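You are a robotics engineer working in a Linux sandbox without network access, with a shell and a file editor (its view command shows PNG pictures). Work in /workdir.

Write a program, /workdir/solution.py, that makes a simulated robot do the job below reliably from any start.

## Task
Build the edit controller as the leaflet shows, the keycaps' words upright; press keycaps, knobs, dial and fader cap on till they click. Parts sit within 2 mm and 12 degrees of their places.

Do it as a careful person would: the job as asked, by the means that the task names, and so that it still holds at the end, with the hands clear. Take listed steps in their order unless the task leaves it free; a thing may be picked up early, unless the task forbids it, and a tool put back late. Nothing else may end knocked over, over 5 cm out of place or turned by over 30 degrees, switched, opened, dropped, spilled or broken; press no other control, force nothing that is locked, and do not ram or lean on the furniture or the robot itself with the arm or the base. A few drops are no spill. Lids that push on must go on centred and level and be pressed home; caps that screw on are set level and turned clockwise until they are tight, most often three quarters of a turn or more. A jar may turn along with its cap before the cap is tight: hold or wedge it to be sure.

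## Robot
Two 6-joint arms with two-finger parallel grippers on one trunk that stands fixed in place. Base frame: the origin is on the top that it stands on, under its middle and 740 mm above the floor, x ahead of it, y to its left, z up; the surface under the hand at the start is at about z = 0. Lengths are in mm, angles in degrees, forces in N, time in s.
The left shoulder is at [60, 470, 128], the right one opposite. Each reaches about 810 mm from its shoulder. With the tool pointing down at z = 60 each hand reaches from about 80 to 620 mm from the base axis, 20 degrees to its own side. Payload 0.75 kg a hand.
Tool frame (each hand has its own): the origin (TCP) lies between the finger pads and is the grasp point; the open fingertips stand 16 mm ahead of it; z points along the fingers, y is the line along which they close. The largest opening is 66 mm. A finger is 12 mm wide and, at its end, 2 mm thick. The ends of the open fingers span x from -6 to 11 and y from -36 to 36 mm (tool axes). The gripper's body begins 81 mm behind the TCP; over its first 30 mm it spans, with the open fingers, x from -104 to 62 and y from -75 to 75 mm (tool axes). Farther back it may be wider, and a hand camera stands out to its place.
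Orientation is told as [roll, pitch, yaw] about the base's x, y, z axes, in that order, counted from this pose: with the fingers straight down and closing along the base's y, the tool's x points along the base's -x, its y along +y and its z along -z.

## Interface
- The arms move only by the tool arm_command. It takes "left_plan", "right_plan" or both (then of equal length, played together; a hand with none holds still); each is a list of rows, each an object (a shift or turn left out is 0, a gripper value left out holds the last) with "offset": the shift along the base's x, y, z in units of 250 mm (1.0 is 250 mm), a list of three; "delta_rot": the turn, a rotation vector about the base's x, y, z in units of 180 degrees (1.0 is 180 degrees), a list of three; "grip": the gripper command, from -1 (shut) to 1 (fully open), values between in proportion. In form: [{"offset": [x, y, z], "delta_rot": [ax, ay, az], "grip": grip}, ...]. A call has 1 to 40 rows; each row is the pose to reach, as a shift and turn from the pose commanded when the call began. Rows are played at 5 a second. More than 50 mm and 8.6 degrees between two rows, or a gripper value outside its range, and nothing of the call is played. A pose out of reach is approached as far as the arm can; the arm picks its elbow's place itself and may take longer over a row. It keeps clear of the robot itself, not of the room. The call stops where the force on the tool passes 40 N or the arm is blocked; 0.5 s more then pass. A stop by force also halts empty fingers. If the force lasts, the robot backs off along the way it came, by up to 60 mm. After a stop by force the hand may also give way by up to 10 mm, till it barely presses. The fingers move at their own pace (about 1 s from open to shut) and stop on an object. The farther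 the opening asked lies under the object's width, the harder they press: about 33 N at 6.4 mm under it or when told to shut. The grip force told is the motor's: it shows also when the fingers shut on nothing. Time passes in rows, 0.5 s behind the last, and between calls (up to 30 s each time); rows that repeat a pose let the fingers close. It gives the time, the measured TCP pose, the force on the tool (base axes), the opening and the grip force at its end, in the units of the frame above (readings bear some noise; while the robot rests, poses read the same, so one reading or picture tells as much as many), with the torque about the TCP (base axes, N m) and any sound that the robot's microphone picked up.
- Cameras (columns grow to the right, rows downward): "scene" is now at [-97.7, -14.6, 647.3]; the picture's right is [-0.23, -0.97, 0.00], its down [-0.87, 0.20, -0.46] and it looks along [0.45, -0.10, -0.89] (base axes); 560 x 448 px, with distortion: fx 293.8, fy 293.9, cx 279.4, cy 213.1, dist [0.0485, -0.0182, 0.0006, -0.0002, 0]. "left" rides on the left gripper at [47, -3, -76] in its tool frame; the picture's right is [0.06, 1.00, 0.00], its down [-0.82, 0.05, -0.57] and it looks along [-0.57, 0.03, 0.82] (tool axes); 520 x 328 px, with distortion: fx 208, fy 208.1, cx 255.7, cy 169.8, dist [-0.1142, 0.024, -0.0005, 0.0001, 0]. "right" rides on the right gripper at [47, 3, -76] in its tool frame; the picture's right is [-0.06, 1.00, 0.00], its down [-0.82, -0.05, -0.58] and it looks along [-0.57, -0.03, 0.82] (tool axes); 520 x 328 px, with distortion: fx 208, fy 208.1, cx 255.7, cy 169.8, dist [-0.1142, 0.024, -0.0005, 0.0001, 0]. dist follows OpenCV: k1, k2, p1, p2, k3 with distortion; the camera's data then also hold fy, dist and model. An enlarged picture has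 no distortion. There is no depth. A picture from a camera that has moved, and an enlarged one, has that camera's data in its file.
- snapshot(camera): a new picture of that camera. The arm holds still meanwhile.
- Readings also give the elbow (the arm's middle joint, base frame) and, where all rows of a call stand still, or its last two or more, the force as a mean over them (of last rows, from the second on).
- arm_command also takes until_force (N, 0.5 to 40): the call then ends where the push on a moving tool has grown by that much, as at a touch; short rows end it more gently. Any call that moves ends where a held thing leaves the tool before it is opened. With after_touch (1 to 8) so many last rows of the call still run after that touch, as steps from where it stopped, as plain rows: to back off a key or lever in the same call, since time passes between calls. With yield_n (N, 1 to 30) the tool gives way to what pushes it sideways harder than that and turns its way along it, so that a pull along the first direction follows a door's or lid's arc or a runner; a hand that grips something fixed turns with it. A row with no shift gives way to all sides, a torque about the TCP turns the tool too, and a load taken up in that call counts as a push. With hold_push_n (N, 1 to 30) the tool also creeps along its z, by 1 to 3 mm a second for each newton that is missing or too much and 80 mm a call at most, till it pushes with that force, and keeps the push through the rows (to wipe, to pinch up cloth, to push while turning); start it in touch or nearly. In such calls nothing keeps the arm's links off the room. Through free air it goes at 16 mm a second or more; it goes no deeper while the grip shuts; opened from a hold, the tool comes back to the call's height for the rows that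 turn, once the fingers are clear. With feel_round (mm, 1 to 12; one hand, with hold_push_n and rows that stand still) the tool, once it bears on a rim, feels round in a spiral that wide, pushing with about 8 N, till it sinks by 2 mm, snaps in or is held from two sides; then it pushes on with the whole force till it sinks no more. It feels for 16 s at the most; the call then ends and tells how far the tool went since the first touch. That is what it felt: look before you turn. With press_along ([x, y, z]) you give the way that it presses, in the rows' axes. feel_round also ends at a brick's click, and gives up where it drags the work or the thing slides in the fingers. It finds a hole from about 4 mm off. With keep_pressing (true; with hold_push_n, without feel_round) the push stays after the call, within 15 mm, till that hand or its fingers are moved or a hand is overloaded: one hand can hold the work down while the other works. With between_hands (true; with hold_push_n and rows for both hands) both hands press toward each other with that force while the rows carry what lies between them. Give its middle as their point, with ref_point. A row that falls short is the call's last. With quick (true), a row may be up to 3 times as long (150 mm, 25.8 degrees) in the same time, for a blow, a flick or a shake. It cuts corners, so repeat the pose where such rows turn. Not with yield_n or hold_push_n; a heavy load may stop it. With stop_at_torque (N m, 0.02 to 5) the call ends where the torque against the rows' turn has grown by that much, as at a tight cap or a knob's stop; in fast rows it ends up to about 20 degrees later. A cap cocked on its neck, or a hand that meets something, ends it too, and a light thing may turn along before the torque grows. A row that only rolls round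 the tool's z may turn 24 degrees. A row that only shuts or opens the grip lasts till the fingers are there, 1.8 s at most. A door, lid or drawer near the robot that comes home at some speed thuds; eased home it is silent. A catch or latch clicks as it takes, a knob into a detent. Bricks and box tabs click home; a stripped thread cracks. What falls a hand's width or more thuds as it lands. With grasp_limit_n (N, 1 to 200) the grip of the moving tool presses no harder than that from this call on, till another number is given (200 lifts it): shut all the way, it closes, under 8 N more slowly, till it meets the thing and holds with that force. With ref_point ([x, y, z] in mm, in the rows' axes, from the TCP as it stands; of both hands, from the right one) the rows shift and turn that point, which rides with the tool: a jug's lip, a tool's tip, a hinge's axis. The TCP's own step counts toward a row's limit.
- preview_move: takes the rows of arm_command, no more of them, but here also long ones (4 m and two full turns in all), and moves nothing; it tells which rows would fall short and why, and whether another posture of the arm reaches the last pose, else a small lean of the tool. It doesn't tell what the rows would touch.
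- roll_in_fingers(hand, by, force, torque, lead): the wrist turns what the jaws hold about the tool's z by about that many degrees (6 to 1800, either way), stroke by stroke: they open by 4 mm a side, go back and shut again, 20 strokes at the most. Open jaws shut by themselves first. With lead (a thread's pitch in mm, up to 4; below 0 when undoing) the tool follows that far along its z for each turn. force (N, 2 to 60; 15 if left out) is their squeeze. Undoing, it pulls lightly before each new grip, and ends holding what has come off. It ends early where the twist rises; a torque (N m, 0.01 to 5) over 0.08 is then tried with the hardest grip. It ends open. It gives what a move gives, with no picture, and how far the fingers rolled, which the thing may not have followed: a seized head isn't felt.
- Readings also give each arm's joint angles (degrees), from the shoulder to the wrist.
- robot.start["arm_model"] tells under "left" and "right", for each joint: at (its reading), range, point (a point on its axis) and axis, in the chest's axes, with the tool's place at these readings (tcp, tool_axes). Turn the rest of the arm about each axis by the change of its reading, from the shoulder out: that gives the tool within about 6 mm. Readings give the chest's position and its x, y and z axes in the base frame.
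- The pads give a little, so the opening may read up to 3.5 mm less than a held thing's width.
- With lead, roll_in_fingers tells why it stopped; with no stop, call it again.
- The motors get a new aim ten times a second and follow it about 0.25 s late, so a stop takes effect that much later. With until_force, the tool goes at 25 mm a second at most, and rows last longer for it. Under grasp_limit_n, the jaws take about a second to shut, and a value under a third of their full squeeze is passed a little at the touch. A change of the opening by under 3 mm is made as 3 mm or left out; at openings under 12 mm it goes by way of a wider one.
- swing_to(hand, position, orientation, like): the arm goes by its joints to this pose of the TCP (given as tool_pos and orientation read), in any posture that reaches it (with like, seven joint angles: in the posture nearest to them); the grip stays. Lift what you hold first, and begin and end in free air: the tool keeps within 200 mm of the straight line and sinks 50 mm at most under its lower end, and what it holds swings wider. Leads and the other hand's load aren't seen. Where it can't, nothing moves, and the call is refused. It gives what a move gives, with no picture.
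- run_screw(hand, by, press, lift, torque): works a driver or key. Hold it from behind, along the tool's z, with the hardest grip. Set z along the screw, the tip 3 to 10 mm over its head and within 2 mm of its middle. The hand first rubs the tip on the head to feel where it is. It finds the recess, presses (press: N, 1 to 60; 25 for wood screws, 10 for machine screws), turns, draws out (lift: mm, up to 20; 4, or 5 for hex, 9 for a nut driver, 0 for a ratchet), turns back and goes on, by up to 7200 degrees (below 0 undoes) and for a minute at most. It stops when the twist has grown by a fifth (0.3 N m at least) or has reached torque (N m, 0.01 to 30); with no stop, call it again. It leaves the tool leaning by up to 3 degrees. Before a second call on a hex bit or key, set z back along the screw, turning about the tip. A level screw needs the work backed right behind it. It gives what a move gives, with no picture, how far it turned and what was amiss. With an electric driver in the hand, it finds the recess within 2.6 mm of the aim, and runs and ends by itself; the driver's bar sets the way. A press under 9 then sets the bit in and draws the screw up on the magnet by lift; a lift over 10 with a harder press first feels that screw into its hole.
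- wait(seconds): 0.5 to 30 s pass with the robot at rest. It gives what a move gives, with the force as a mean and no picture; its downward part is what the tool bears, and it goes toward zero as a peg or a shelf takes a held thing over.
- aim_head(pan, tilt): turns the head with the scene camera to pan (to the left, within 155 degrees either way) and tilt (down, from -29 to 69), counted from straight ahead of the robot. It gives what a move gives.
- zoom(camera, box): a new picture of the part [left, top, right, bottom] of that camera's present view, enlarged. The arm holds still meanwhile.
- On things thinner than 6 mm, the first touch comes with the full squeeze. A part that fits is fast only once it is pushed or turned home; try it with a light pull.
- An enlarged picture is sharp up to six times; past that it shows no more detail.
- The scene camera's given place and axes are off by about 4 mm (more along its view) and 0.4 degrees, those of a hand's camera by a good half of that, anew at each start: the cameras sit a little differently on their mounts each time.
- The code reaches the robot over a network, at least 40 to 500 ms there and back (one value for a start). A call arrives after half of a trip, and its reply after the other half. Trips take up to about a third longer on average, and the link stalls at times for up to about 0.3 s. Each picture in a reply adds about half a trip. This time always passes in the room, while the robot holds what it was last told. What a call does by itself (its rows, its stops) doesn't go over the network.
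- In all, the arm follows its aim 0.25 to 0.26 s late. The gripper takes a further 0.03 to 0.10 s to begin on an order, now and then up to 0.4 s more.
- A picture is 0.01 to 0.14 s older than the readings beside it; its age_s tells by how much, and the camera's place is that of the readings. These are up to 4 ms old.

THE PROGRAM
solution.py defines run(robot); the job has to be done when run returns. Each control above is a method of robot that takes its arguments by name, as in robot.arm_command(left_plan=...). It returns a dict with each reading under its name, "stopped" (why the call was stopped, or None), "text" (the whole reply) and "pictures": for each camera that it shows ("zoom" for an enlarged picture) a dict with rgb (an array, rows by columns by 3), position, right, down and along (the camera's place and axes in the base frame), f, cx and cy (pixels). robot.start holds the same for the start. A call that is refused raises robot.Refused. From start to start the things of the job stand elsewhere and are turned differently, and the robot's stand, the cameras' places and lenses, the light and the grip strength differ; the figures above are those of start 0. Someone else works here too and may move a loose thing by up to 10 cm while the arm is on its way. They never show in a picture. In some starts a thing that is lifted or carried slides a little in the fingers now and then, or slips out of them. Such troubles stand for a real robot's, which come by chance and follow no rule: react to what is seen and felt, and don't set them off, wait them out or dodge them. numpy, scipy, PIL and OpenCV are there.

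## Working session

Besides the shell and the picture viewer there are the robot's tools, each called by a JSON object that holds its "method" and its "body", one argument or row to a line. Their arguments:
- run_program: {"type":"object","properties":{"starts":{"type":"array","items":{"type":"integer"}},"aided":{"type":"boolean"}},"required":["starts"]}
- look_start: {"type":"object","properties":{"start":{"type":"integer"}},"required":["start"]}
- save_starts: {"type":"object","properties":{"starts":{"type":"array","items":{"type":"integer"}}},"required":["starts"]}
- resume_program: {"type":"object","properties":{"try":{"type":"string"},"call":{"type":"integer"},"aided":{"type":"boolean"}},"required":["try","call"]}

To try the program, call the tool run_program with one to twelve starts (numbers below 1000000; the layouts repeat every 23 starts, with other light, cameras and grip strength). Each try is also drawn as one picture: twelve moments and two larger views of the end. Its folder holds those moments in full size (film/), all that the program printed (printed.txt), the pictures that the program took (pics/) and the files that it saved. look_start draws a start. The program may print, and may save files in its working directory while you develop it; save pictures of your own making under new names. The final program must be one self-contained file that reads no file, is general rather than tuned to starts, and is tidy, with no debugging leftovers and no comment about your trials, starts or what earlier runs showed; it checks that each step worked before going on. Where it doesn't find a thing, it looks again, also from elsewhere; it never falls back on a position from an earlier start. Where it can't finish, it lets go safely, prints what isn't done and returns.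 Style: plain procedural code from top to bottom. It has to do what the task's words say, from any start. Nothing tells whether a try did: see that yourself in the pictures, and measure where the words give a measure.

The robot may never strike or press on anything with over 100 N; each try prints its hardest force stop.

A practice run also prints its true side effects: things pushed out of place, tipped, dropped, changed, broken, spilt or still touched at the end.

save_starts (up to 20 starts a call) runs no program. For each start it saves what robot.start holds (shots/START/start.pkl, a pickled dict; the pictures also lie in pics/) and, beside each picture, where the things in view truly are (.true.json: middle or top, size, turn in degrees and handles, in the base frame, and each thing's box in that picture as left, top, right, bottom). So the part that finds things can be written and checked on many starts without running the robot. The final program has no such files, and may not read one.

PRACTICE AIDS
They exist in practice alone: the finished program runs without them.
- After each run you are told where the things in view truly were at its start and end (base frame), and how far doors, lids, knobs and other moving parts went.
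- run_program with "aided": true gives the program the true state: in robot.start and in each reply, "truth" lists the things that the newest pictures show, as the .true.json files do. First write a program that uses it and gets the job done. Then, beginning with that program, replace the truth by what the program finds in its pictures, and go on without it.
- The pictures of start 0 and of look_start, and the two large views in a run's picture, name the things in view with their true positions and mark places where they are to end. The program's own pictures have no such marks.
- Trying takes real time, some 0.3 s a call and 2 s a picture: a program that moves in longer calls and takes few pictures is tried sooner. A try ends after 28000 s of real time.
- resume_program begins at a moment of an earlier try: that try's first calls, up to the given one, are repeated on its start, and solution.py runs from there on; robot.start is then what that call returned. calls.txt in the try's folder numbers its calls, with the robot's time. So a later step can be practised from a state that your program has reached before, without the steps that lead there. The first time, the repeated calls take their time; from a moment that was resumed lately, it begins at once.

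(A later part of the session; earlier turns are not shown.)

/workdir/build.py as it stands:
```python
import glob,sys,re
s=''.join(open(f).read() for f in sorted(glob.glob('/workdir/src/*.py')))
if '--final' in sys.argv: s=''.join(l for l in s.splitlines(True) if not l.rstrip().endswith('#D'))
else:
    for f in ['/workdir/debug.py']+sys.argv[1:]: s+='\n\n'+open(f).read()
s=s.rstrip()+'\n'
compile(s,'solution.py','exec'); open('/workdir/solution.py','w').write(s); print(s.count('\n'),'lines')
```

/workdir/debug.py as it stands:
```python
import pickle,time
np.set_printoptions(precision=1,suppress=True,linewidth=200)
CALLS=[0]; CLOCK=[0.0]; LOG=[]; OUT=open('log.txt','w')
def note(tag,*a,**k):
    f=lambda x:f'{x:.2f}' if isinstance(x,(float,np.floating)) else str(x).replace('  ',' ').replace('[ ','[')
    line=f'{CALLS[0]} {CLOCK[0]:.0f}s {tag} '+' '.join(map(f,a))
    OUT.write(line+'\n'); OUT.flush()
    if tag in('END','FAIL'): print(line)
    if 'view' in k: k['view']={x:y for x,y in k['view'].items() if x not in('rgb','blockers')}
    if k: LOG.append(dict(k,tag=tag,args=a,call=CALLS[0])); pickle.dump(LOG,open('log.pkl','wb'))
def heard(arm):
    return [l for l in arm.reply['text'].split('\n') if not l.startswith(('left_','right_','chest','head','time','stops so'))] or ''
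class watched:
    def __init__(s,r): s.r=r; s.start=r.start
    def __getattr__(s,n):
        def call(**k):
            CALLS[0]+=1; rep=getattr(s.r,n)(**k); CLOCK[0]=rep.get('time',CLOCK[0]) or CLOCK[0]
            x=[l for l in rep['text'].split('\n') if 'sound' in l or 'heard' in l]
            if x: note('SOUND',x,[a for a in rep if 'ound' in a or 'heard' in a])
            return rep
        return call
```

```bash
cd /workdir; ls; wc -l src/*.py debug.py build.py
```

```text
build.py
bundle.py
data
debug.py
dev.py
exp1.py
exp2.py
exp3.py
exp_survey.py
explib.py
explib2.py
kin.py
lg.sh
m.png
m1.png
mont.py
pics
plot.py
runs
shots
show_truth.py
solution.py
src
src_old
start0
t_arm.py
t_board.py
t_bundle.py
t_case.py
t_casedim.py
t_col.py
t_dial.py
t_dims.py
t_face.py
t_k.py
t_parts.py
t_plan.py
vt.py
   90 src/a_head.py
   50 src/b_shapes.py
   58 src/b_z_parts.py
  203 src/c_fit.py
  201 src/d_arm.py
   51 src/e_calibrate.py
   96 src/f_survey.py
  157 src/g_parts.py
   49 src/h_faces.py
  167 src/i_plan.py
  193 src/j_act.py
   36 src/k_run.py
   21 debug.py
    7 build.py
 1379 total
```

```bash
cd /workdir; cat src/a_head.py src/b_shapes.py src/b_z_parts.py
```

```text
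"""Builds the edit controller: switches, keycaps, fader cap, knobs, shuttle ring and jog dial, in the leaflet's order.

Lengths are in mm and angles in degrees. A pose is a 4 x 4 matrix. A part's frame has its origin in the middle of its
underside and z up; the case's frame has its origin in the middle of its top, x to the right and y to the back.
"""
import itertools
from types import SimpleNamespace

import cv2
import numpy as np
from scipy.optimize import least_squares
from scipy.spatial import ConvexHull
from scipy.spatial.transform import Rotation

cv2.setNumThreads(1)
norm = np.linalg.norm
inv = np.linalg.inv
UP = np.array([0.0, 0.0, 1.0])


# ---------------------------------------------------------------- poses

def rx(angle):
    c, s = np.cos(np.radians(angle)), np.sin(np.radians(angle))
    return np.array([[1, 0, 0], [0, c, -s], [0, s, c]])


def ry(angle):
    c, s = np.cos(np.radians(angle)), np.sin(np.radians(angle))
    return np.array([[c, 0, s], [0, 1, 0], [-s, 0, c]])


def rz(angle):
    c, s = np.cos(np.radians(angle)), np.sin(np.radians(angle))
    return np.array([[c, -s, 0], [s, c, 0], [0, 0, 1]])


def turn(vector):
    return cv2.Rodrigues(np.radians(np.asarray(vector, float)))[0]


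def turn_vector(matrix):
    return Rotation.from_matrix(matrix[:3, :3]).as_rotvec(degrees=True)


def frame(rotation=None, position=(0, 0, 0)):
    pose = np.eye(4)
    if rotation is not None:
        pose[:3, :3] = rotation
    pose[:3, 3] = position
    return pose


def shift(x, y, z):
    return frame(None, (x, y, z))


def moved(pose, vector):
    return shift(*vector) @ pose


def apply(pose, points):
    return np.asarray(points, float) @ pose[:3, :3].T + pose[:3, 3]


def twist(change):
    """The pose for a small shift (first three numbers) and turn (last three)."""
    return frame(turn(change[3:]), change[:3])


def untwist(pose):
    return np.r_[pose[:3, 3], turn_vector(pose)]


def unit(vector):
    return np.asarray(vector, float) / max(norm(vector), 1e-9)


def angle_between(a, b):
    return np.degrees(np.arccos(np.clip(unit(a) @ unit(b), -1, 1)))


def turn_onto(a, b):
    """The smallest rotation that takes direction a to direction b."""
    axis = np.cross(a, b)
    if norm(axis) < 1e-6:
        axis = np.cross(a, [0.3, 0.5, 0.8])
    return turn(unit(axis) * angle_between(a, b))


# ---------------------------------------------------------------- shapes
# A shape is a list of convex pieces, each of one material. A flat piece is a mark that shows from one side only.

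def piece(material, points):
    points = np.array(points, float)
    planes = np.unique(ConvexHull(points).equations.round(5), axis=0)
    middle = (points.min(0) + points.max(0)) / 2
    return dict(material=material, points=points, planes=planes, middle=middle, radius=norm(points - middle, axis=1).max())


def mark(material, points, side=1):
    return dict(material=material, points=np.array(points, float), side=side)


def oblong(width, depth, z, x=0.0, y=0.0):
    return [(x + i * width / 2, y + j * depth / 2, z) for i, j in ((1, 1), (-1, 1), (-1, -1), (1, -1))]


def circle(diameter, z, x=0.0, y=0.0, corners=32):
    angles = np.arange(corners) * 2 * np.pi / corners
    return [(x + diameter / 2 * np.cos(a), y + diameter / 2 * np.sin(a), z) for a in angles]


def square_piece(material, *levels):
    return piece(material, [p for width, z in levels for p in oblong(width, width, z)])


def round_piece(material, *levels, x=0.0, y=0.0):
    return piece(material, [p for diameter, z in levels for p in circle(diameter, z, x, y)])


def rounded_block(material, width, depth, height, radius):
    steps = np.radians([0, 30, 60, 90])
    corner = np.unique(np.round([(np.cos(a) * np.cos(b), np.sin(a) * np.cos(b), np.sin(b)) for a in steps for b in steps], 6), axis=0)
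    corner = corner * radius + np.array([width, depth, height]) / 2 - radius
    return piece(material, np.vstack([corner * signs for signs in itertools.product((1, -1), repeat=3)]) + (0, 0, height / 2))




def prism(width, depth, low, high, x=0.0, y=0.0):
    """A plain solid to keep clear of, as ten planes. Without a depth it is round."""
    c, s = np.cos(np.arange(8) * np.pi / 4), np.sin(np.arange(8) * np.pi / 4)
    reach = np.abs(c) * width / 2 + np.abs(s) * depth / 2 if depth else width / 2
    return np.vstack([np.c_[c, s, 0 * c, -reach - c * x - s * y], (0, 0, 1, -high), (0, 0, -1, low)])


def placed(shape, pose):
    """A shape's pieces in another frame; marks stay level."""
    return [piece(one["material"], apply(pose, one["points"])) if "planes" in one else dict(one, points=apply(pose, one["points"])) for one in shape]
# Hue range and least vividness of the coloured materials.
HUES = dict(red=(-14, 10, 0.45), orange=(17, 33, 0.55), yellow=(44, 64, 0.5), green=(112, 145, 0.33), blue=(205, 230, 0.36),
            purple=(255, 295, 0.25), brown=(8, 26, 0.38), gold=(32, 58, 0.48))

BOARD_HEIGHT, BOARD_SIZE = 15.0, (200, 720)
BOARD = [mark("any", oblong(*BOARD_SIZE, 0)), piece("any", oblong(*BOARD_SIZE, -0.2) + oblong(*BOARD_SIZE, -BOARD_HEIGHT))]
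CASE_HEIGHT = 27.5
SOCKETS = [(x, y) for y in (26, -26) for x in (-100, -64, -28)]
LEVER, SHAFTS, HUB = (18, 8), [(64, 44), (108, 44)], (85.1, -22)

CASE = ([piece("any", rounded_block("any", 260, 136, 24.2, 3.9)["points"] - (0, 0, 24.2)), mark("dark", oblong(3.15, 84, 0, LEVER[0])),
         round_piece("dark", (38.4, 0), (38.4, 3.7), (34.8, 5.5), x=HUB[0], y=HUB[1]), round_piece(None, (6, 5.5), (6, 15.6), x=HUB[0], y=HUB[1]),
         piece(None, oblong(12, 6, 0, *LEVER) + oblong(12, 6, 2, *LEVER)), piece(None, oblong(8, 3, 0, *LEVER) + oblong(8, 3, 10.5, *LEVER))]
        + [mark("dark", oblong(16.25, 16.25, 0, x, y)) for x, y in SOCKETS]
        + [mark("dark", oblong(7.5, 0.8, 0, LEVER[0] + x, y)) for x in (-5.25, 5.25) for y in range(-36, 37, 12)]
        + [round_piece("any", (5.2, 0), (5.2, 1.4), x=x, y=y) for x in (-122, 122) for y in (-60, 60)]
        + [round_piece("any", (6, 2), (6, 10.6), (3.5, 11.9), x=x, y=y) for x, y in SHAFTS]
        + [round_piece(None, (12, 0), (12, 2), x=x, y=y) for x, y in SHAFTS])

SWITCH = [square_piece("dark", (13.7, 0), (16, 1.8), (16, 8)), square_piece("light", (18, 8), (18, 15.5)), square_piece("light", (18, 15.5), (15.3, 17)),
          square_piece("brown", (9, 17), (9, 18.6)), square_piece("brown", (6, 18.6), (6, 24)), square_piece("brown", (6, 24), (3.5, 26))]
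FADER = [rounded_block("purple", 24, 14, 16, 2.5), mark("light", oblong(20.3, 1.5, 16))]
KNOB = [round_piece("gold", (20.5, 0), (20.5, 16.2), (18.9, 17)), mark("any", circle(18.9, 17))]
RING = [round_piece("dark", (57.6, 0), (57.6, 10.6), (55.4, 11.6)), mark("any", circle(40, 11.6)), mark("any", circle(40, 0), -1)]
DIAL = [round_piece("any", (36, 0), (36, 19), (34.3, 20)), mark("any", circle(34.3, 20)), mark("dark", circle(24, 20)),
        mark("light", circle(21.8, 20))]

CASE_SOLID = np.array([prism(260, 136, -24, 0), prism(38.4, 0, 0, 5.5, *HUB), prism(6, 0, 0, 15.6, *HUB), prism(8, 3, 0, 10.5, *LEVER)]
                      + [prism(6, 0, 0, 12, *place) for place in SHAFTS])


def new_kind(name, shape, colour, count, sides, grip, word=None):
    """sides is the number of turns about z that look alike (0 for all); grip is the height at which the fingers pinch it."""
    points = np.vstack([one["points"] for one in shape])
    size = points.max(0) - points.min(0)
    solid = [prism(18, 18, 0, 17), prism(7, 7, 17, 26)] if shape is SWITCH else [prism(size[0], size[1] if sides else 0, 0, size[2])]
    return SimpleNamespace(name=name, shape=shape, colour=colour, count=count, sides=sides, grip=grip * UP, word=word, points=points, size=size,
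                           middle=size * UP / 2, solid=np.array(solid))


KEYS = [new_kind(word + " keycap", [rounded_block(colour, 24, 24, 14, 2.6)], colour, 1, 4, 7, word)
        for word, colour in (("IN", "green"), ("MARK", "yellow"), ("OUT", "red"), ("BACK", "blue"), ("STOP", "light"), ("PLAY", "orange"))]
SWITCHES = new_kind("switch", SWITCH, "brown", 6, 4, 13)
FADER_CAP = new_kind("fader cap", FADER, "purple", 1, 2, 8)
KNOBS = new_kind("knob", KNOB, "gold", 2, 0, 8.5)
SHUTTLE_RING = new_kind("shuttle ring", RING, "dark", 1, 0, 6.5)
JOG_DIAL = new_kind("jog dial", DIAL, "light", 1, 0, 13)
KINDS = [SWITCHES] + KEYS + [FADER_CAP, KNOBS, SHUTTLE_RING, JOG_DIAL]


def new_step(kind, place, height, entry):
    """A part with its seat on the case; entry is the height at which it first meets what it goes on."""
    return SimpleNamespace(kind=kind, seat=shift(*place, height), depth=entry - height)


STEPS = ([new_step(SWITCHES, place, -8, 0) for place in SOCKETS] + [new_step(key, place, 10.6, 18) for key, place in zip(KEYS, SOCKETS)]
         + [new_step(FADER_CAP, LEVER, 2, 10.5)] + [new_step(KNOBS, place, 2, 12) for place in SHAFTS]
         + [new_step(SHUTTLE_RING, HUB, 0, 5.5), new_step(JOG_DIAL, HUB, 6, 15.6)])
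```

```bash
cd /workdir; cat src/c_fit.py src/d_arm.py
```

```text
# ---------------------------------------------------------------- fitting shapes to pictures

def as_view(picture, camera=None, white=(1, 1, 1)):
    """A picture without distortion, with its colours balanced and its camera's pose."""
    if camera is None:
        camera = frame(np.array([picture["right"], picture["down"], picture["along"]]).T, picture["position"])
        camera[:3, :3] = Rotation.from_matrix(camera[:3, :3]).as_matrix()
    rgb = np.minimum(cv2.GaussianBlur(np.asarray(picture["rgb"], np.float32), (0, 0), 0.7) / np.float32(white), np.float32(255 / max(white)))
    return dict(rgb=rgb, camera=camera, f=picture["f"], centre=np.array([picture["cx"], picture["cy"]]) - 0.5)


def project(view, points):
    local = (np.asarray(points, float) - view["camera"][:3, 3]) @ view["camera"][:3, :3]
    return view["centre"] + view["f"] * local[..., :2] / np.maximum(local[..., 2:], 5)


def ray(view, pixels):
    flat = (np.asarray(pixels, float) - view["centre"]) / view["f"]
    return np.concatenate([flat, np.ones_like(flat[..., :1])], -1) @ view["camera"][:3, :3].T


def on_level(view, pixels, z):
    """Where the rays through these pixels meet the level plane at height z."""
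    rays, eye = ray(view, pixels), view["camera"][:3, 3]
    return eye + rays * (z - eye[2]) / rays[..., 2:]


def inside(view, pixels, margin=3):
    rows, columns = view["rgb"].shape[:2]
    return ((pixels >= margin) & (pixels < (columns - margin, rows - margin))).all(-1)


def sample(image, pixels):
    pixels = np.asarray(pixels, np.float32)
    return cv2.remap(image, pixels[..., 0], pixels[..., 1], cv2.INTER_LINEAR, borderMode=cv2.BORDER_REPLICATE)


def ramp(value, low, high):
    return np.clip((value - low) / (high - low), 0, 1)


def likeness(rgb, material):
    """How much each colour looks like the material, from 0 to 1."""
    hsv = cv2.cvtColor(np.ascontiguousarray(rgb, np.float32).reshape(1, -1, 3), cv2.COLOR_RGB2HSV).reshape(rgb.shape)
    first, last, palest = HUES[material]
    off = np.abs((hsv[..., 0] - (first + last) / 2 + 180) % 360 - 180) - (last - first) / 2
    vivid = hsv[..., 1] * hsv[..., 2] / (np.minimum(hsv[..., 2], 130) + 10)
    like = ramp(off, 5, 0) * ramp(vivid, palest - 0.08, palest + 0.08) * ramp(hsv[..., 2], 18, 34)
    return np.maximum(like, 0.8 * ramp(rgb[..., 1], 215, 235)) if material == "gold" else like


def covered(points, eye, pieces, margin=-0.05):
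    """Which points lie behind one of the pieces, seen from the eye."""
    hit = np.zeros(len(points), bool)
    rays = points - eye
    length = norm(rays, axis=1)
    for one in pieces:
        if "planes" not in one:
            continue
        aim = one["middle"] - eye
        near = np.flatnonzero(aim @ aim - (rays @ aim / length) ** 2 < (one["radius"] + abs(margin)) ** 2)
        if len(near):
            clear = one["planes"][:, :3] @ eye + one["planes"][:, 3] - margin
            rate = rays[near] @ one["planes"][:, :3].T
            cross = -clear / np.where(np.abs(rate) < 1e-9, 1e-9, rate)
            enter = np.where(rate < 0, cross, 0).max(1)
            hit[near] |= enter < np.where(rate >= 0, cross, 1).min(1).clip(max=1)
    return hit


def outline(view, shape, pose, blockers=(), spacing=4.0):
    """Points along the shape's visible contours: their places on the shape, outward normals in the picture, materials."""
    eye = apply(inv(pose), view["camera"][:3, 3])
    places, normals, materials = [np.zeros((0, 3))], [np.zeros((0, 2))], []
    for one in shape:
        if one["material"] is None or ("side" in one and one["side"] * unit(eye - one["points"][0])[2] < 0.25):
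            continue
        world = apply(pose, one["points"])
        if ((world - view["camera"][:3, 3]) @ view["camera"][:3, 2]).min() < 25:
            continue
        pixels = project(view, world)
        order = cv2.convexHull(pixels.astype(np.float32), returnPoints=False).ravel()
        following = np.roll(order, -1)
        sides = pixels[following] - pixels[order]
        lengths = norm(sides, axis=1) + 1e-9
        ends = np.cumsum(lengths)
        count = max(int(ends[-1] / spacing), 6)
        along = (np.arange(count) + 0.5) * ends[-1] / count
        k = np.searchsorted(ends, along)
        share = 1 - (ends[k] - along) / lengths[k]
        points = one["points"][order[k]] * (1 - share[:, None]) + one["points"][following[k]] * share[:, None]
        keep = ~covered(points, eye, [other for other in shape if other is not one])
        if len(one["points"]) <= 12:
            keep &= np.minimum(share, 1 - share) * lengths[k] > 1.5
        places.append(points[keep])
        normals.append((sides[k, ::-1] * (1, -1) / lengths[k, None])[keep])
        materials += [one["material"]] * keep.sum()
    places, normals, materials = np.vstack(places), np.vstack(normals), np.array(materials, str)
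    world = apply(pose, places)
    keep = inside(view, project(view, world))
    for other, other_pose in blockers:
        back = inv(other_pose)
        keep &= ~covered(apply(back, world), apply(back, view["camera"][:3, 3]), other, 1.0)
    return places[keep], normals[keep], materials[keep]


def edge_strength(inner, outer, material):
    """How well the step between two colours suits the border of the material, from 0 to 1."""
    level = (inner + outer).mean(-1) / 2 + 25
    step = norm(inner - outer, axis=-1) / level
    strength = step / (step + 0.15)
    if material in HUES:
        return strength
    brighter = (inner - outer).sum(-1) > 0
    if material == "dark":
        return strength * ~brighter
    return strength * np.where(brighter, 1, 0.6) if material == "light" else strength


def edge_profiles(view, pixels, normals, materials, reach):
    """Along each normal: the strength of the edges that are there, and their exact offsets in pixels."""
    offsets = np.arange(-reach - 3, reach + 4)
    lines = pixels[:, None] + offsets[:, None] * normals[:, None]
    across = normals[:, None, ::-1] * (1, -1)
    colours = sum(sample(view["rgb"], lines + k * across) for k in (-1.2, 0, 1.2)) / 3
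    slope = norm(colours[:, 4:-2] - colours[:, 2:-4], axis=-1)
    before = norm(colours[:, 3:-3] - colours[:, 1:-5], axis=-1)
    after = norm(colours[:, 5:-1] - colours[:, 3:-3], axis=-1)
    exact = offsets[3:-3] + np.clip((after - before) / (2 * np.maximum(2 * slope - before - after, 1e-3)), -0.6, 0.6)
    strength = np.zeros_like(slope)
    for material in set(materials):
        rows = materials == material
        strength[rows] = edge_strength(colours[rows, 2:-4], colours[rows, 4:-2], material)
        if material in HUES:
            like = likeness(colours[rows], material)
            strength[rows] *= 0.2 + 0.8 * np.clip(like[:, :-6] - like[:, 6:], 0, 1)
    return strength * (slope >= before) * (slope > after), exact


def pixel_motion(view, pose, places, normals):
    """How far each contour point moves along its normal for a twist of the pose."""
    local = apply(inv(view["camera"]) @ pose, places)
    rate = np.c_[normals, -(normals * local[:, :2]).sum(1) / local[:, 2]] * view["f"] / local[:, 2:]
    rate = rate @ view["camera"][:3, :3].T @ pose[:3, :3]
    return np.c_[rate, np.radians(np.cross(places, rate))]


def best_shift(view, pixels, normals, materials, reach, stride=1):
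    """The shift in the picture that lays the contour points best on edges, and the mean edge strength there."""
    steps = np.arange(-reach, reach + 1, stride)
    grid = np.stack(np.meshgrid(steps, steps), -1).reshape(-1, 2)
    total = np.zeros(len(grid))
    for material in set(materials):
        rows = materials == material
        spots, half = pixels[rows, None] + grid, normals[rows, None] * max(1.2, stride)
        inner, outer = sample(view["rgb"], spots - half), sample(view["rgb"], spots + half)
        strength = edge_strength(inner, outer, material)
        if material in HUES:
            strength *= 0.2 + 0.8 * np.clip(likeness(inner, material) - likeness(outer, material), 0, 1)
        total += strength.sum(0)
    total *= 1 - 0.05 * norm(grid, axis=1) ** 2 / reach ** 2
    return grid[total.argmax()], total.max() / len(pixels)


def fit(view, shape, guess, doubt, blockers=(), search=0.0, widths=(4, 2.5, 1.5, 1, 0.7), spacing=4.0):
    """Refines a pose by the edges in a picture.

    doubt is the guess's covariance for twists, or its six standard deviations; search is how far off it may be in mm.
    Returns the pose, the share of the contours that was found, and the covariance.
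    """
    trust = inv(np.diag(np.square(doubt)) if np.ndim(doubt) == 1 else doubt)
    pose, score, information = guess, 0.0, trust
    for width in ([0] if search else []) + list(widths):
        places, normals, materials = outline(view, shape, pose, blockers, spacing * (1 if width else 1.7))
        if len(places) < 10:
            return guess, 0.0, inv(trust)
        pixels = project(view, apply(pose, places))
        motion = pixel_motion(view, pose, places, normals)
        so_far = untwist(inv(guess) @ pose)
        if not width:
            distance = norm(apply(pose, places).mean(0) - view["camera"][:3, 3])
            reach = max(int(search * view["f"] / distance), 2)
            stride = reach // 14 + 1
            offset = best_shift(view, pixels, normals, materials, reach, stride)[0]
            if stride > 2:
                offset = offset + best_shift(view, pixels + offset, normals, materials, stride)[0]
            sideways = apply(pose, places).mean(0) - view["camera"][:3, 3]
            pose = moved(pose, view["camera"][:3, :2] @ offset * (sideways @ view["camera"][:3, 2]) / view["f"])
            continue
        strength, exact = edge_profiles(view, pixels, normals, materials, int(2.5 * width + 2))
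        change = np.zeros(6)
        for _ in range(4):
            miss = exact - (motion @ change)[:, None]
            votes = strength ** 2 * np.exp(-0.5 * (miss / width) ** 2)
            chosen = np.arange(len(votes)), votes.argmax(1)
            weight = votes[chosen] / (votes.sum(1) + 0.08) / (0.3 + 0.5 * width ** 2)
            information = trust + motion.T @ (motion * weight[:, None])
            change = np.linalg.solve(information, motion.T @ (weight * exact[chosen]) - trust @ so_far)
        pose = pose @ twist(change)
        score = float((ramp(strength, 0.1, 0.45) * np.exp(-0.5 * (miss / max(width, 1)) ** 2)).max(1).mean())
    return pose, score, inv(information)


# ---------------------------------------------------------------- the arms
# Joints: waist, shoulder, elbow, forearm roll, wrist pitch, tool roll.

SHOULDERS = dict(left=np.array([60.0, 470.0, 128.1]), right=np.array([60.0, -470.0, 128.1]))
LOWEST, HIGHEST = np.array([-120, -95, 25, -150, 18, -168]), np.array([120, 66, 165, 150, 122, 168])
PARKED = np.array([0.0, -25, 110, 0, 95, 0])
DOWN = np.diag([-1.0, 1, -1])
SAG = np.array([0, 1.0, 0.5, 0, 0, 0])
PLAY = np.array([0.22, 0.6, 0.3, 0.2, 0.2, 0.35])
STIFFNESS = np.array([3, 4, 3, 1, 1.5, 1])
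PINCH = np.array([4.0, 0, 14])
# What is unknown about an arm: its joints' zeros, its camera's mount, and its base in the scene camera's frame.
ARM_DOUBT = np.array([0.8, 0.8, 0.8, 2.5, 2, 2.5, 1.4, 1.4, 1.4, 0.3, 0.3, 0.3, 6, 6, 4, 0.25, 0.25, 0.4])


def chain(hand, joints):
    """The tool's pose, and a point on each joint's axis with that axis."""
    waist = rz(joints[0])
    upper = waist @ ry(joints[1])
    elbow = SHOULDERS[hand] + upper @ (59.55, 0, 300)
    lower = upper @ ry(joints[2] - 90)
    wrist = elbow + 300 * lower[:, 0]
    bent = lower @ rx(joints[3]) @ ry(joints[4])
    axes = bent @ rx(joints[5]) @ ry(90)
    return (frame(axes, wrist + 199.7 * axes[:, 2]), np.array([SHOULDERS[hand]] * 2 + [elbow] + [wrist] * 3),
            np.array([UP, waist[:, 1], waist[:, 1], lower[:, 0], bent[:, 1], bent[:, 0]]))


def solve(hand, pose):
    """The joint angles for a tool pose; beyond the arm's reach they are those of the stretched arm."""
    wrist = pose[:3, 3] - 199.7 * pose[:3, 2] - SHOULDERS[hand]
    span, upper, kink = norm(wrist), np.hypot(59.55, 300), np.arctan2(59.55, 300)
    waist = np.arctan2(wrist[1], wrist[0])
    shoulder = np.arctan2(norm(wrist[:2]), wrist[2]) - kink - np.arccos(np.clip((upper ** 2 + span ** 2 - 9e4) / (2 * upper * span), -1, 1))
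    elbow = np.pi + kink - np.arccos(np.clip((upper ** 2 + 9e4 - span ** 2) / (600 * upper), -1, 1))
    rest = (rz(np.degrees(waist)) @ ry(np.degrees(shoulder + elbow) - 90)).T @ pose[:3, :3] @ ry(-90)
    return np.degrees([waist, shoulder, elbow, np.arctan2(rest[1, 0], -rest[2, 0]), np.arccos(np.clip(rest[0, 0], -1, 1)),
                       np.arctan2(rest[0, 1], rest[0, 2])])


def new_arm(robot, hand):
    side = 1 if hand == "left" else -1
    axes = Rotation.from_matrix(np.array([[0.06 * side, 1, 0], [-0.82, 0.05 * side, -0.572], [-0.572, 0.033 * side, 0.82]]).T).as_matrix()
    arm = SimpleNamespace(robot=robot, hand=hand, mount=frame(axes @ rx(-0.27), (47.2, -3 * side, -76.3)), errors=np.zeros(18),
                          white=np.ones(3), held=None, hold=None, width=0.0, adrift=True, parked=False, clicked=False)
    take_readings(arm, robot.start)
    arm.aim = arm.joints - SAG
    return arm


def take_readings(arm, reply):
    roll, pitch, yaw = reply[arm.hand + "_orientation"]
    arm.joints = solve(arm.hand, frame(rz(yaw) @ ry(pitch) @ rx(roll) @ DOWN, reply[arm.hand + "_tool_pos"]))
    arm.gap = reply[arm.hand + "_finger_gap"]
    arm.force = np.array(reply[arm.hand + "_contact_force"])
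    arm.reply = reply


def tool_pose(arm, joints=None, errors=None):
    errors = arm.errors if errors is None else errors
    return twist(errors[12:]) @ chain(arm.hand, (arm.joints if joints is None else joints) + errors[:6])[0]


def camera_pose(arm, joints=None, errors=None):
    errors = arm.errors if errors is None else errors
    return tool_pose(arm, joints, errors) @ arm.mount @ twist(errors[6:12])


def joints_for(arm, pose):
    return solve(arm.hand, inv(twist(arm.errors[12:])) @ pose) - arm.errors[:6]


def in_reach(joints):
    return bool(((joints > LOWEST) & (joints < HIGHEST)).all())


def command(arm, aims, gap=None, **options):
    """Plays joint aims as rows. Tells whether they ran to their end."""
    arm.parked = False
    for first in range(0, len(aims), 20):
        start, rows = chain(arm.hand, arm.aim)[0], []
        for aim in aims[first:first + 20]:
            pose = chain(arm.hand, aim)[0]
            rows.append(dict(offset=((pose[:3, 3] - start[:3, 3]) / 250).tolist(), delta_rot=(turn_vector(pose @ inv(start)) / 180).tolist()))
            if gap is not None:
                rows[-1]["grip"] = float(np.clip(gap / 33 - 1, -1, 1))
        take_readings(arm, arm.robot.arm_command(**{arm.hand + "_plan": rows}, **options))
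        if arm.reply["stopped"] or "hold_push_n" in options:
            note("STOP", arm.hand, arm.reply["stopped"], tool_pose(arm)[:3, 3])  #D
            arm.aim, arm.adrift = arm.joints - SAG, True
            return not arm.reply["stopped"]
        arm.aim = np.array(aim)
    return True


def leg(arm, start, end, stride):
    """Joint aims from start to end that take the tool along a straight line."""
    ends = [chain(arm.hand, joints)[0][:3, 3] for joints in (start, end)]
    count = int(norm(ends[1] - ends[0]) / stride) + 1
    while True:
        shares = np.arange(count + 1) / count
        poses = [frame(chain(arm.hand, start + (end - start) * share)[0][:3, :3], ends[0] + (ends[1] - ends[0]) * share) for share in shares]
        largest = max(norm(turn_vector(inv(a) @ b)) for a, b in zip(poses, poses[1:]))
        if largest < 8.3:
            return [solve(arm.hand, pose) for pose in poses[1:]]
        count = max(count + 1, int(count * largest / 8.3))


def go(arm, poses, stride=40.0, gap=None, **options):
    """Moves the tool through these poses."""
    aims, before = [arm.aim], arm.joints
    for pose in poses:
        joints = joints_for(arm, pose)
        aims += leg(arm, aims[-1], joints - SAG + PLAY * np.clip((joints - before) / 0.4, -1, 1), stride)
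        before = joints
    return command(arm, aims[1:], gap, **options)


def overhead(arm, pose):
    """An upright tool pose that is clear of everything on the table, above this one or as near to that as the arm reaches."""
    inward = unit((SHOULDERS[arm.hand] - pose[:3, 3]) * (1, 1, 0))
    for nearer in range(0, 200, 10):
        via = frame(turn_onto(pose[:3, 2], -UP) @ pose[:3, :3], pose[:3, 3] + max(125 - pose[2, 3], 0) * UP + nearer * inward)
        joints = joints_for(arm, via)
        if joints[2] > LOWEST[2] + 5:
            break
    return tool_pose(arm, np.clip(joints, LOWEST, HIGHEST))


def rise(arm):
    """Lifts the hand clear. After a stop the arm's own aim is not known, so it is given anew."""
    here = tool_pose(arm)
    if here[2, 3] < 110 or arm.adrift:
        go(arm, [moved(here, (0, 0, 15)), overhead(arm, here)] if here[2, 3] < 110 else [here])
    if arm.adrift:
        pose = chain(arm.hand, arm.aim)[0]
        orientation = Rotation.from_matrix(pose[:3, :3] @ DOWN).as_euler("xyz", degrees=True)
        take_readings(arm, arm.robot.swing_to(hand=arm.hand, position=pose[:3, 3].tolist(), orientation=orientation.tolist()))
        arm.adrift = False


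def park(arm):
    if not arm.parked:
        rise(arm)
        arm.parked = go(arm, [tool_pose(arm, PARKED)], 45)


def travel(cell, arm, pose, gap=None):
    """Takes the tool to a pose near the table, from above, with the other arm out of the way."""
    for other in cell.arms:
        if other is not arm:
            park(other)
    if arm.adrift:
        rise(arm)
    here = tool_pose(arm)
    if norm((pose - here)[:2, 3]) < 15 and norm(turn_vector(inv(here) @ pose)) < 15:
        return go(arm, [pose], 15, gap)
    return go(arm, [overhead(arm, here), overhead(arm, pose), pose], 40, gap)


def close_in(arm, pose):
    """Takes the tool the last bit to a pose, making up for the friction in its joints. Returns what it still lacks."""
    stopped = not go(arm, [moved(pose, -9 * pose[:3, 2]), moved(pose, 1.5 * UP)], 7)
    for attempt in range(4):
        miss = apply(pose, PINCH) - apply(tool_pose(arm), PINCH)
        if stopped or attempt == 3 or norm(miss / (2, 2, 1.3)) < 1:
            return miss
        stopped = not command(arm, leg(arm, arm.aim, arm.aim + np.clip(joints_for(arm, pose) - arm.joints, -0.7, 0.7), 10))


def pushing(arm, pose, force):
    """The joint aim with which the tool stands at a pose and pushes with a force."""
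    joints = joints_for(arm, pose)
    tool, places, axes = chain(arm.hand, joints + arm.errors[:6])
    return joints - SAG + np.cross(axes, apply(tool, PINCH) - places) @ force / 1000 / STIFFNESS


def fingers(gap):
    """The fingers as a shape that hides things, in the tool's frame."""
    wedge = [(-1, 0, 16), (9.2, 0, 16), (-1, 1.5, 16), (9.2, 1.5, 16), (-22, 4, -42), (22, 4, -42), (-22, 24, -42), (22, 24, -42)]
    root = [(x, y, z) for x, z in ((-22, -42), (22, -41), (28, -46), (32, -70), (-32, -70)) for y in (4, 45)]
    return [piece(None, (np.array(points) + (0, gap / 2, 0)) * (1, side, 1)) for points in (wedge, root) for side in (1, -1)]


def look(arm, point=None, times=1.5):
    """An enlarged view from the hand's camera, around a point in the room or else of the middle."""
    given = arm.robot.start["pictures"][arm.hand]
    size = np.array(given["rgb"].shape[1::-1])
    camera = camera_pose(arm)
    middle = size / 2
    if point is not None:
        middle = project(dict(camera=camera, f=given["f"], centre=np.array([given["cx"], given["cy"]])), point)
    half = size / times / 2
    middle = np.clip(middle, half, size - half)
    picture = arm.robot.zoom(camera=arm.hand, box=np.r_[middle - half, middle + half].round().astype(int).tolist())["pictures"]["zoom"]
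    view = as_view(picture, camera, arm.white)
    view["blockers"] = [(fingers(arm.gap), tool_pose(arm))]
    view["call"], view["white"] = CALLS[0], arm.white  #D
    return view
```

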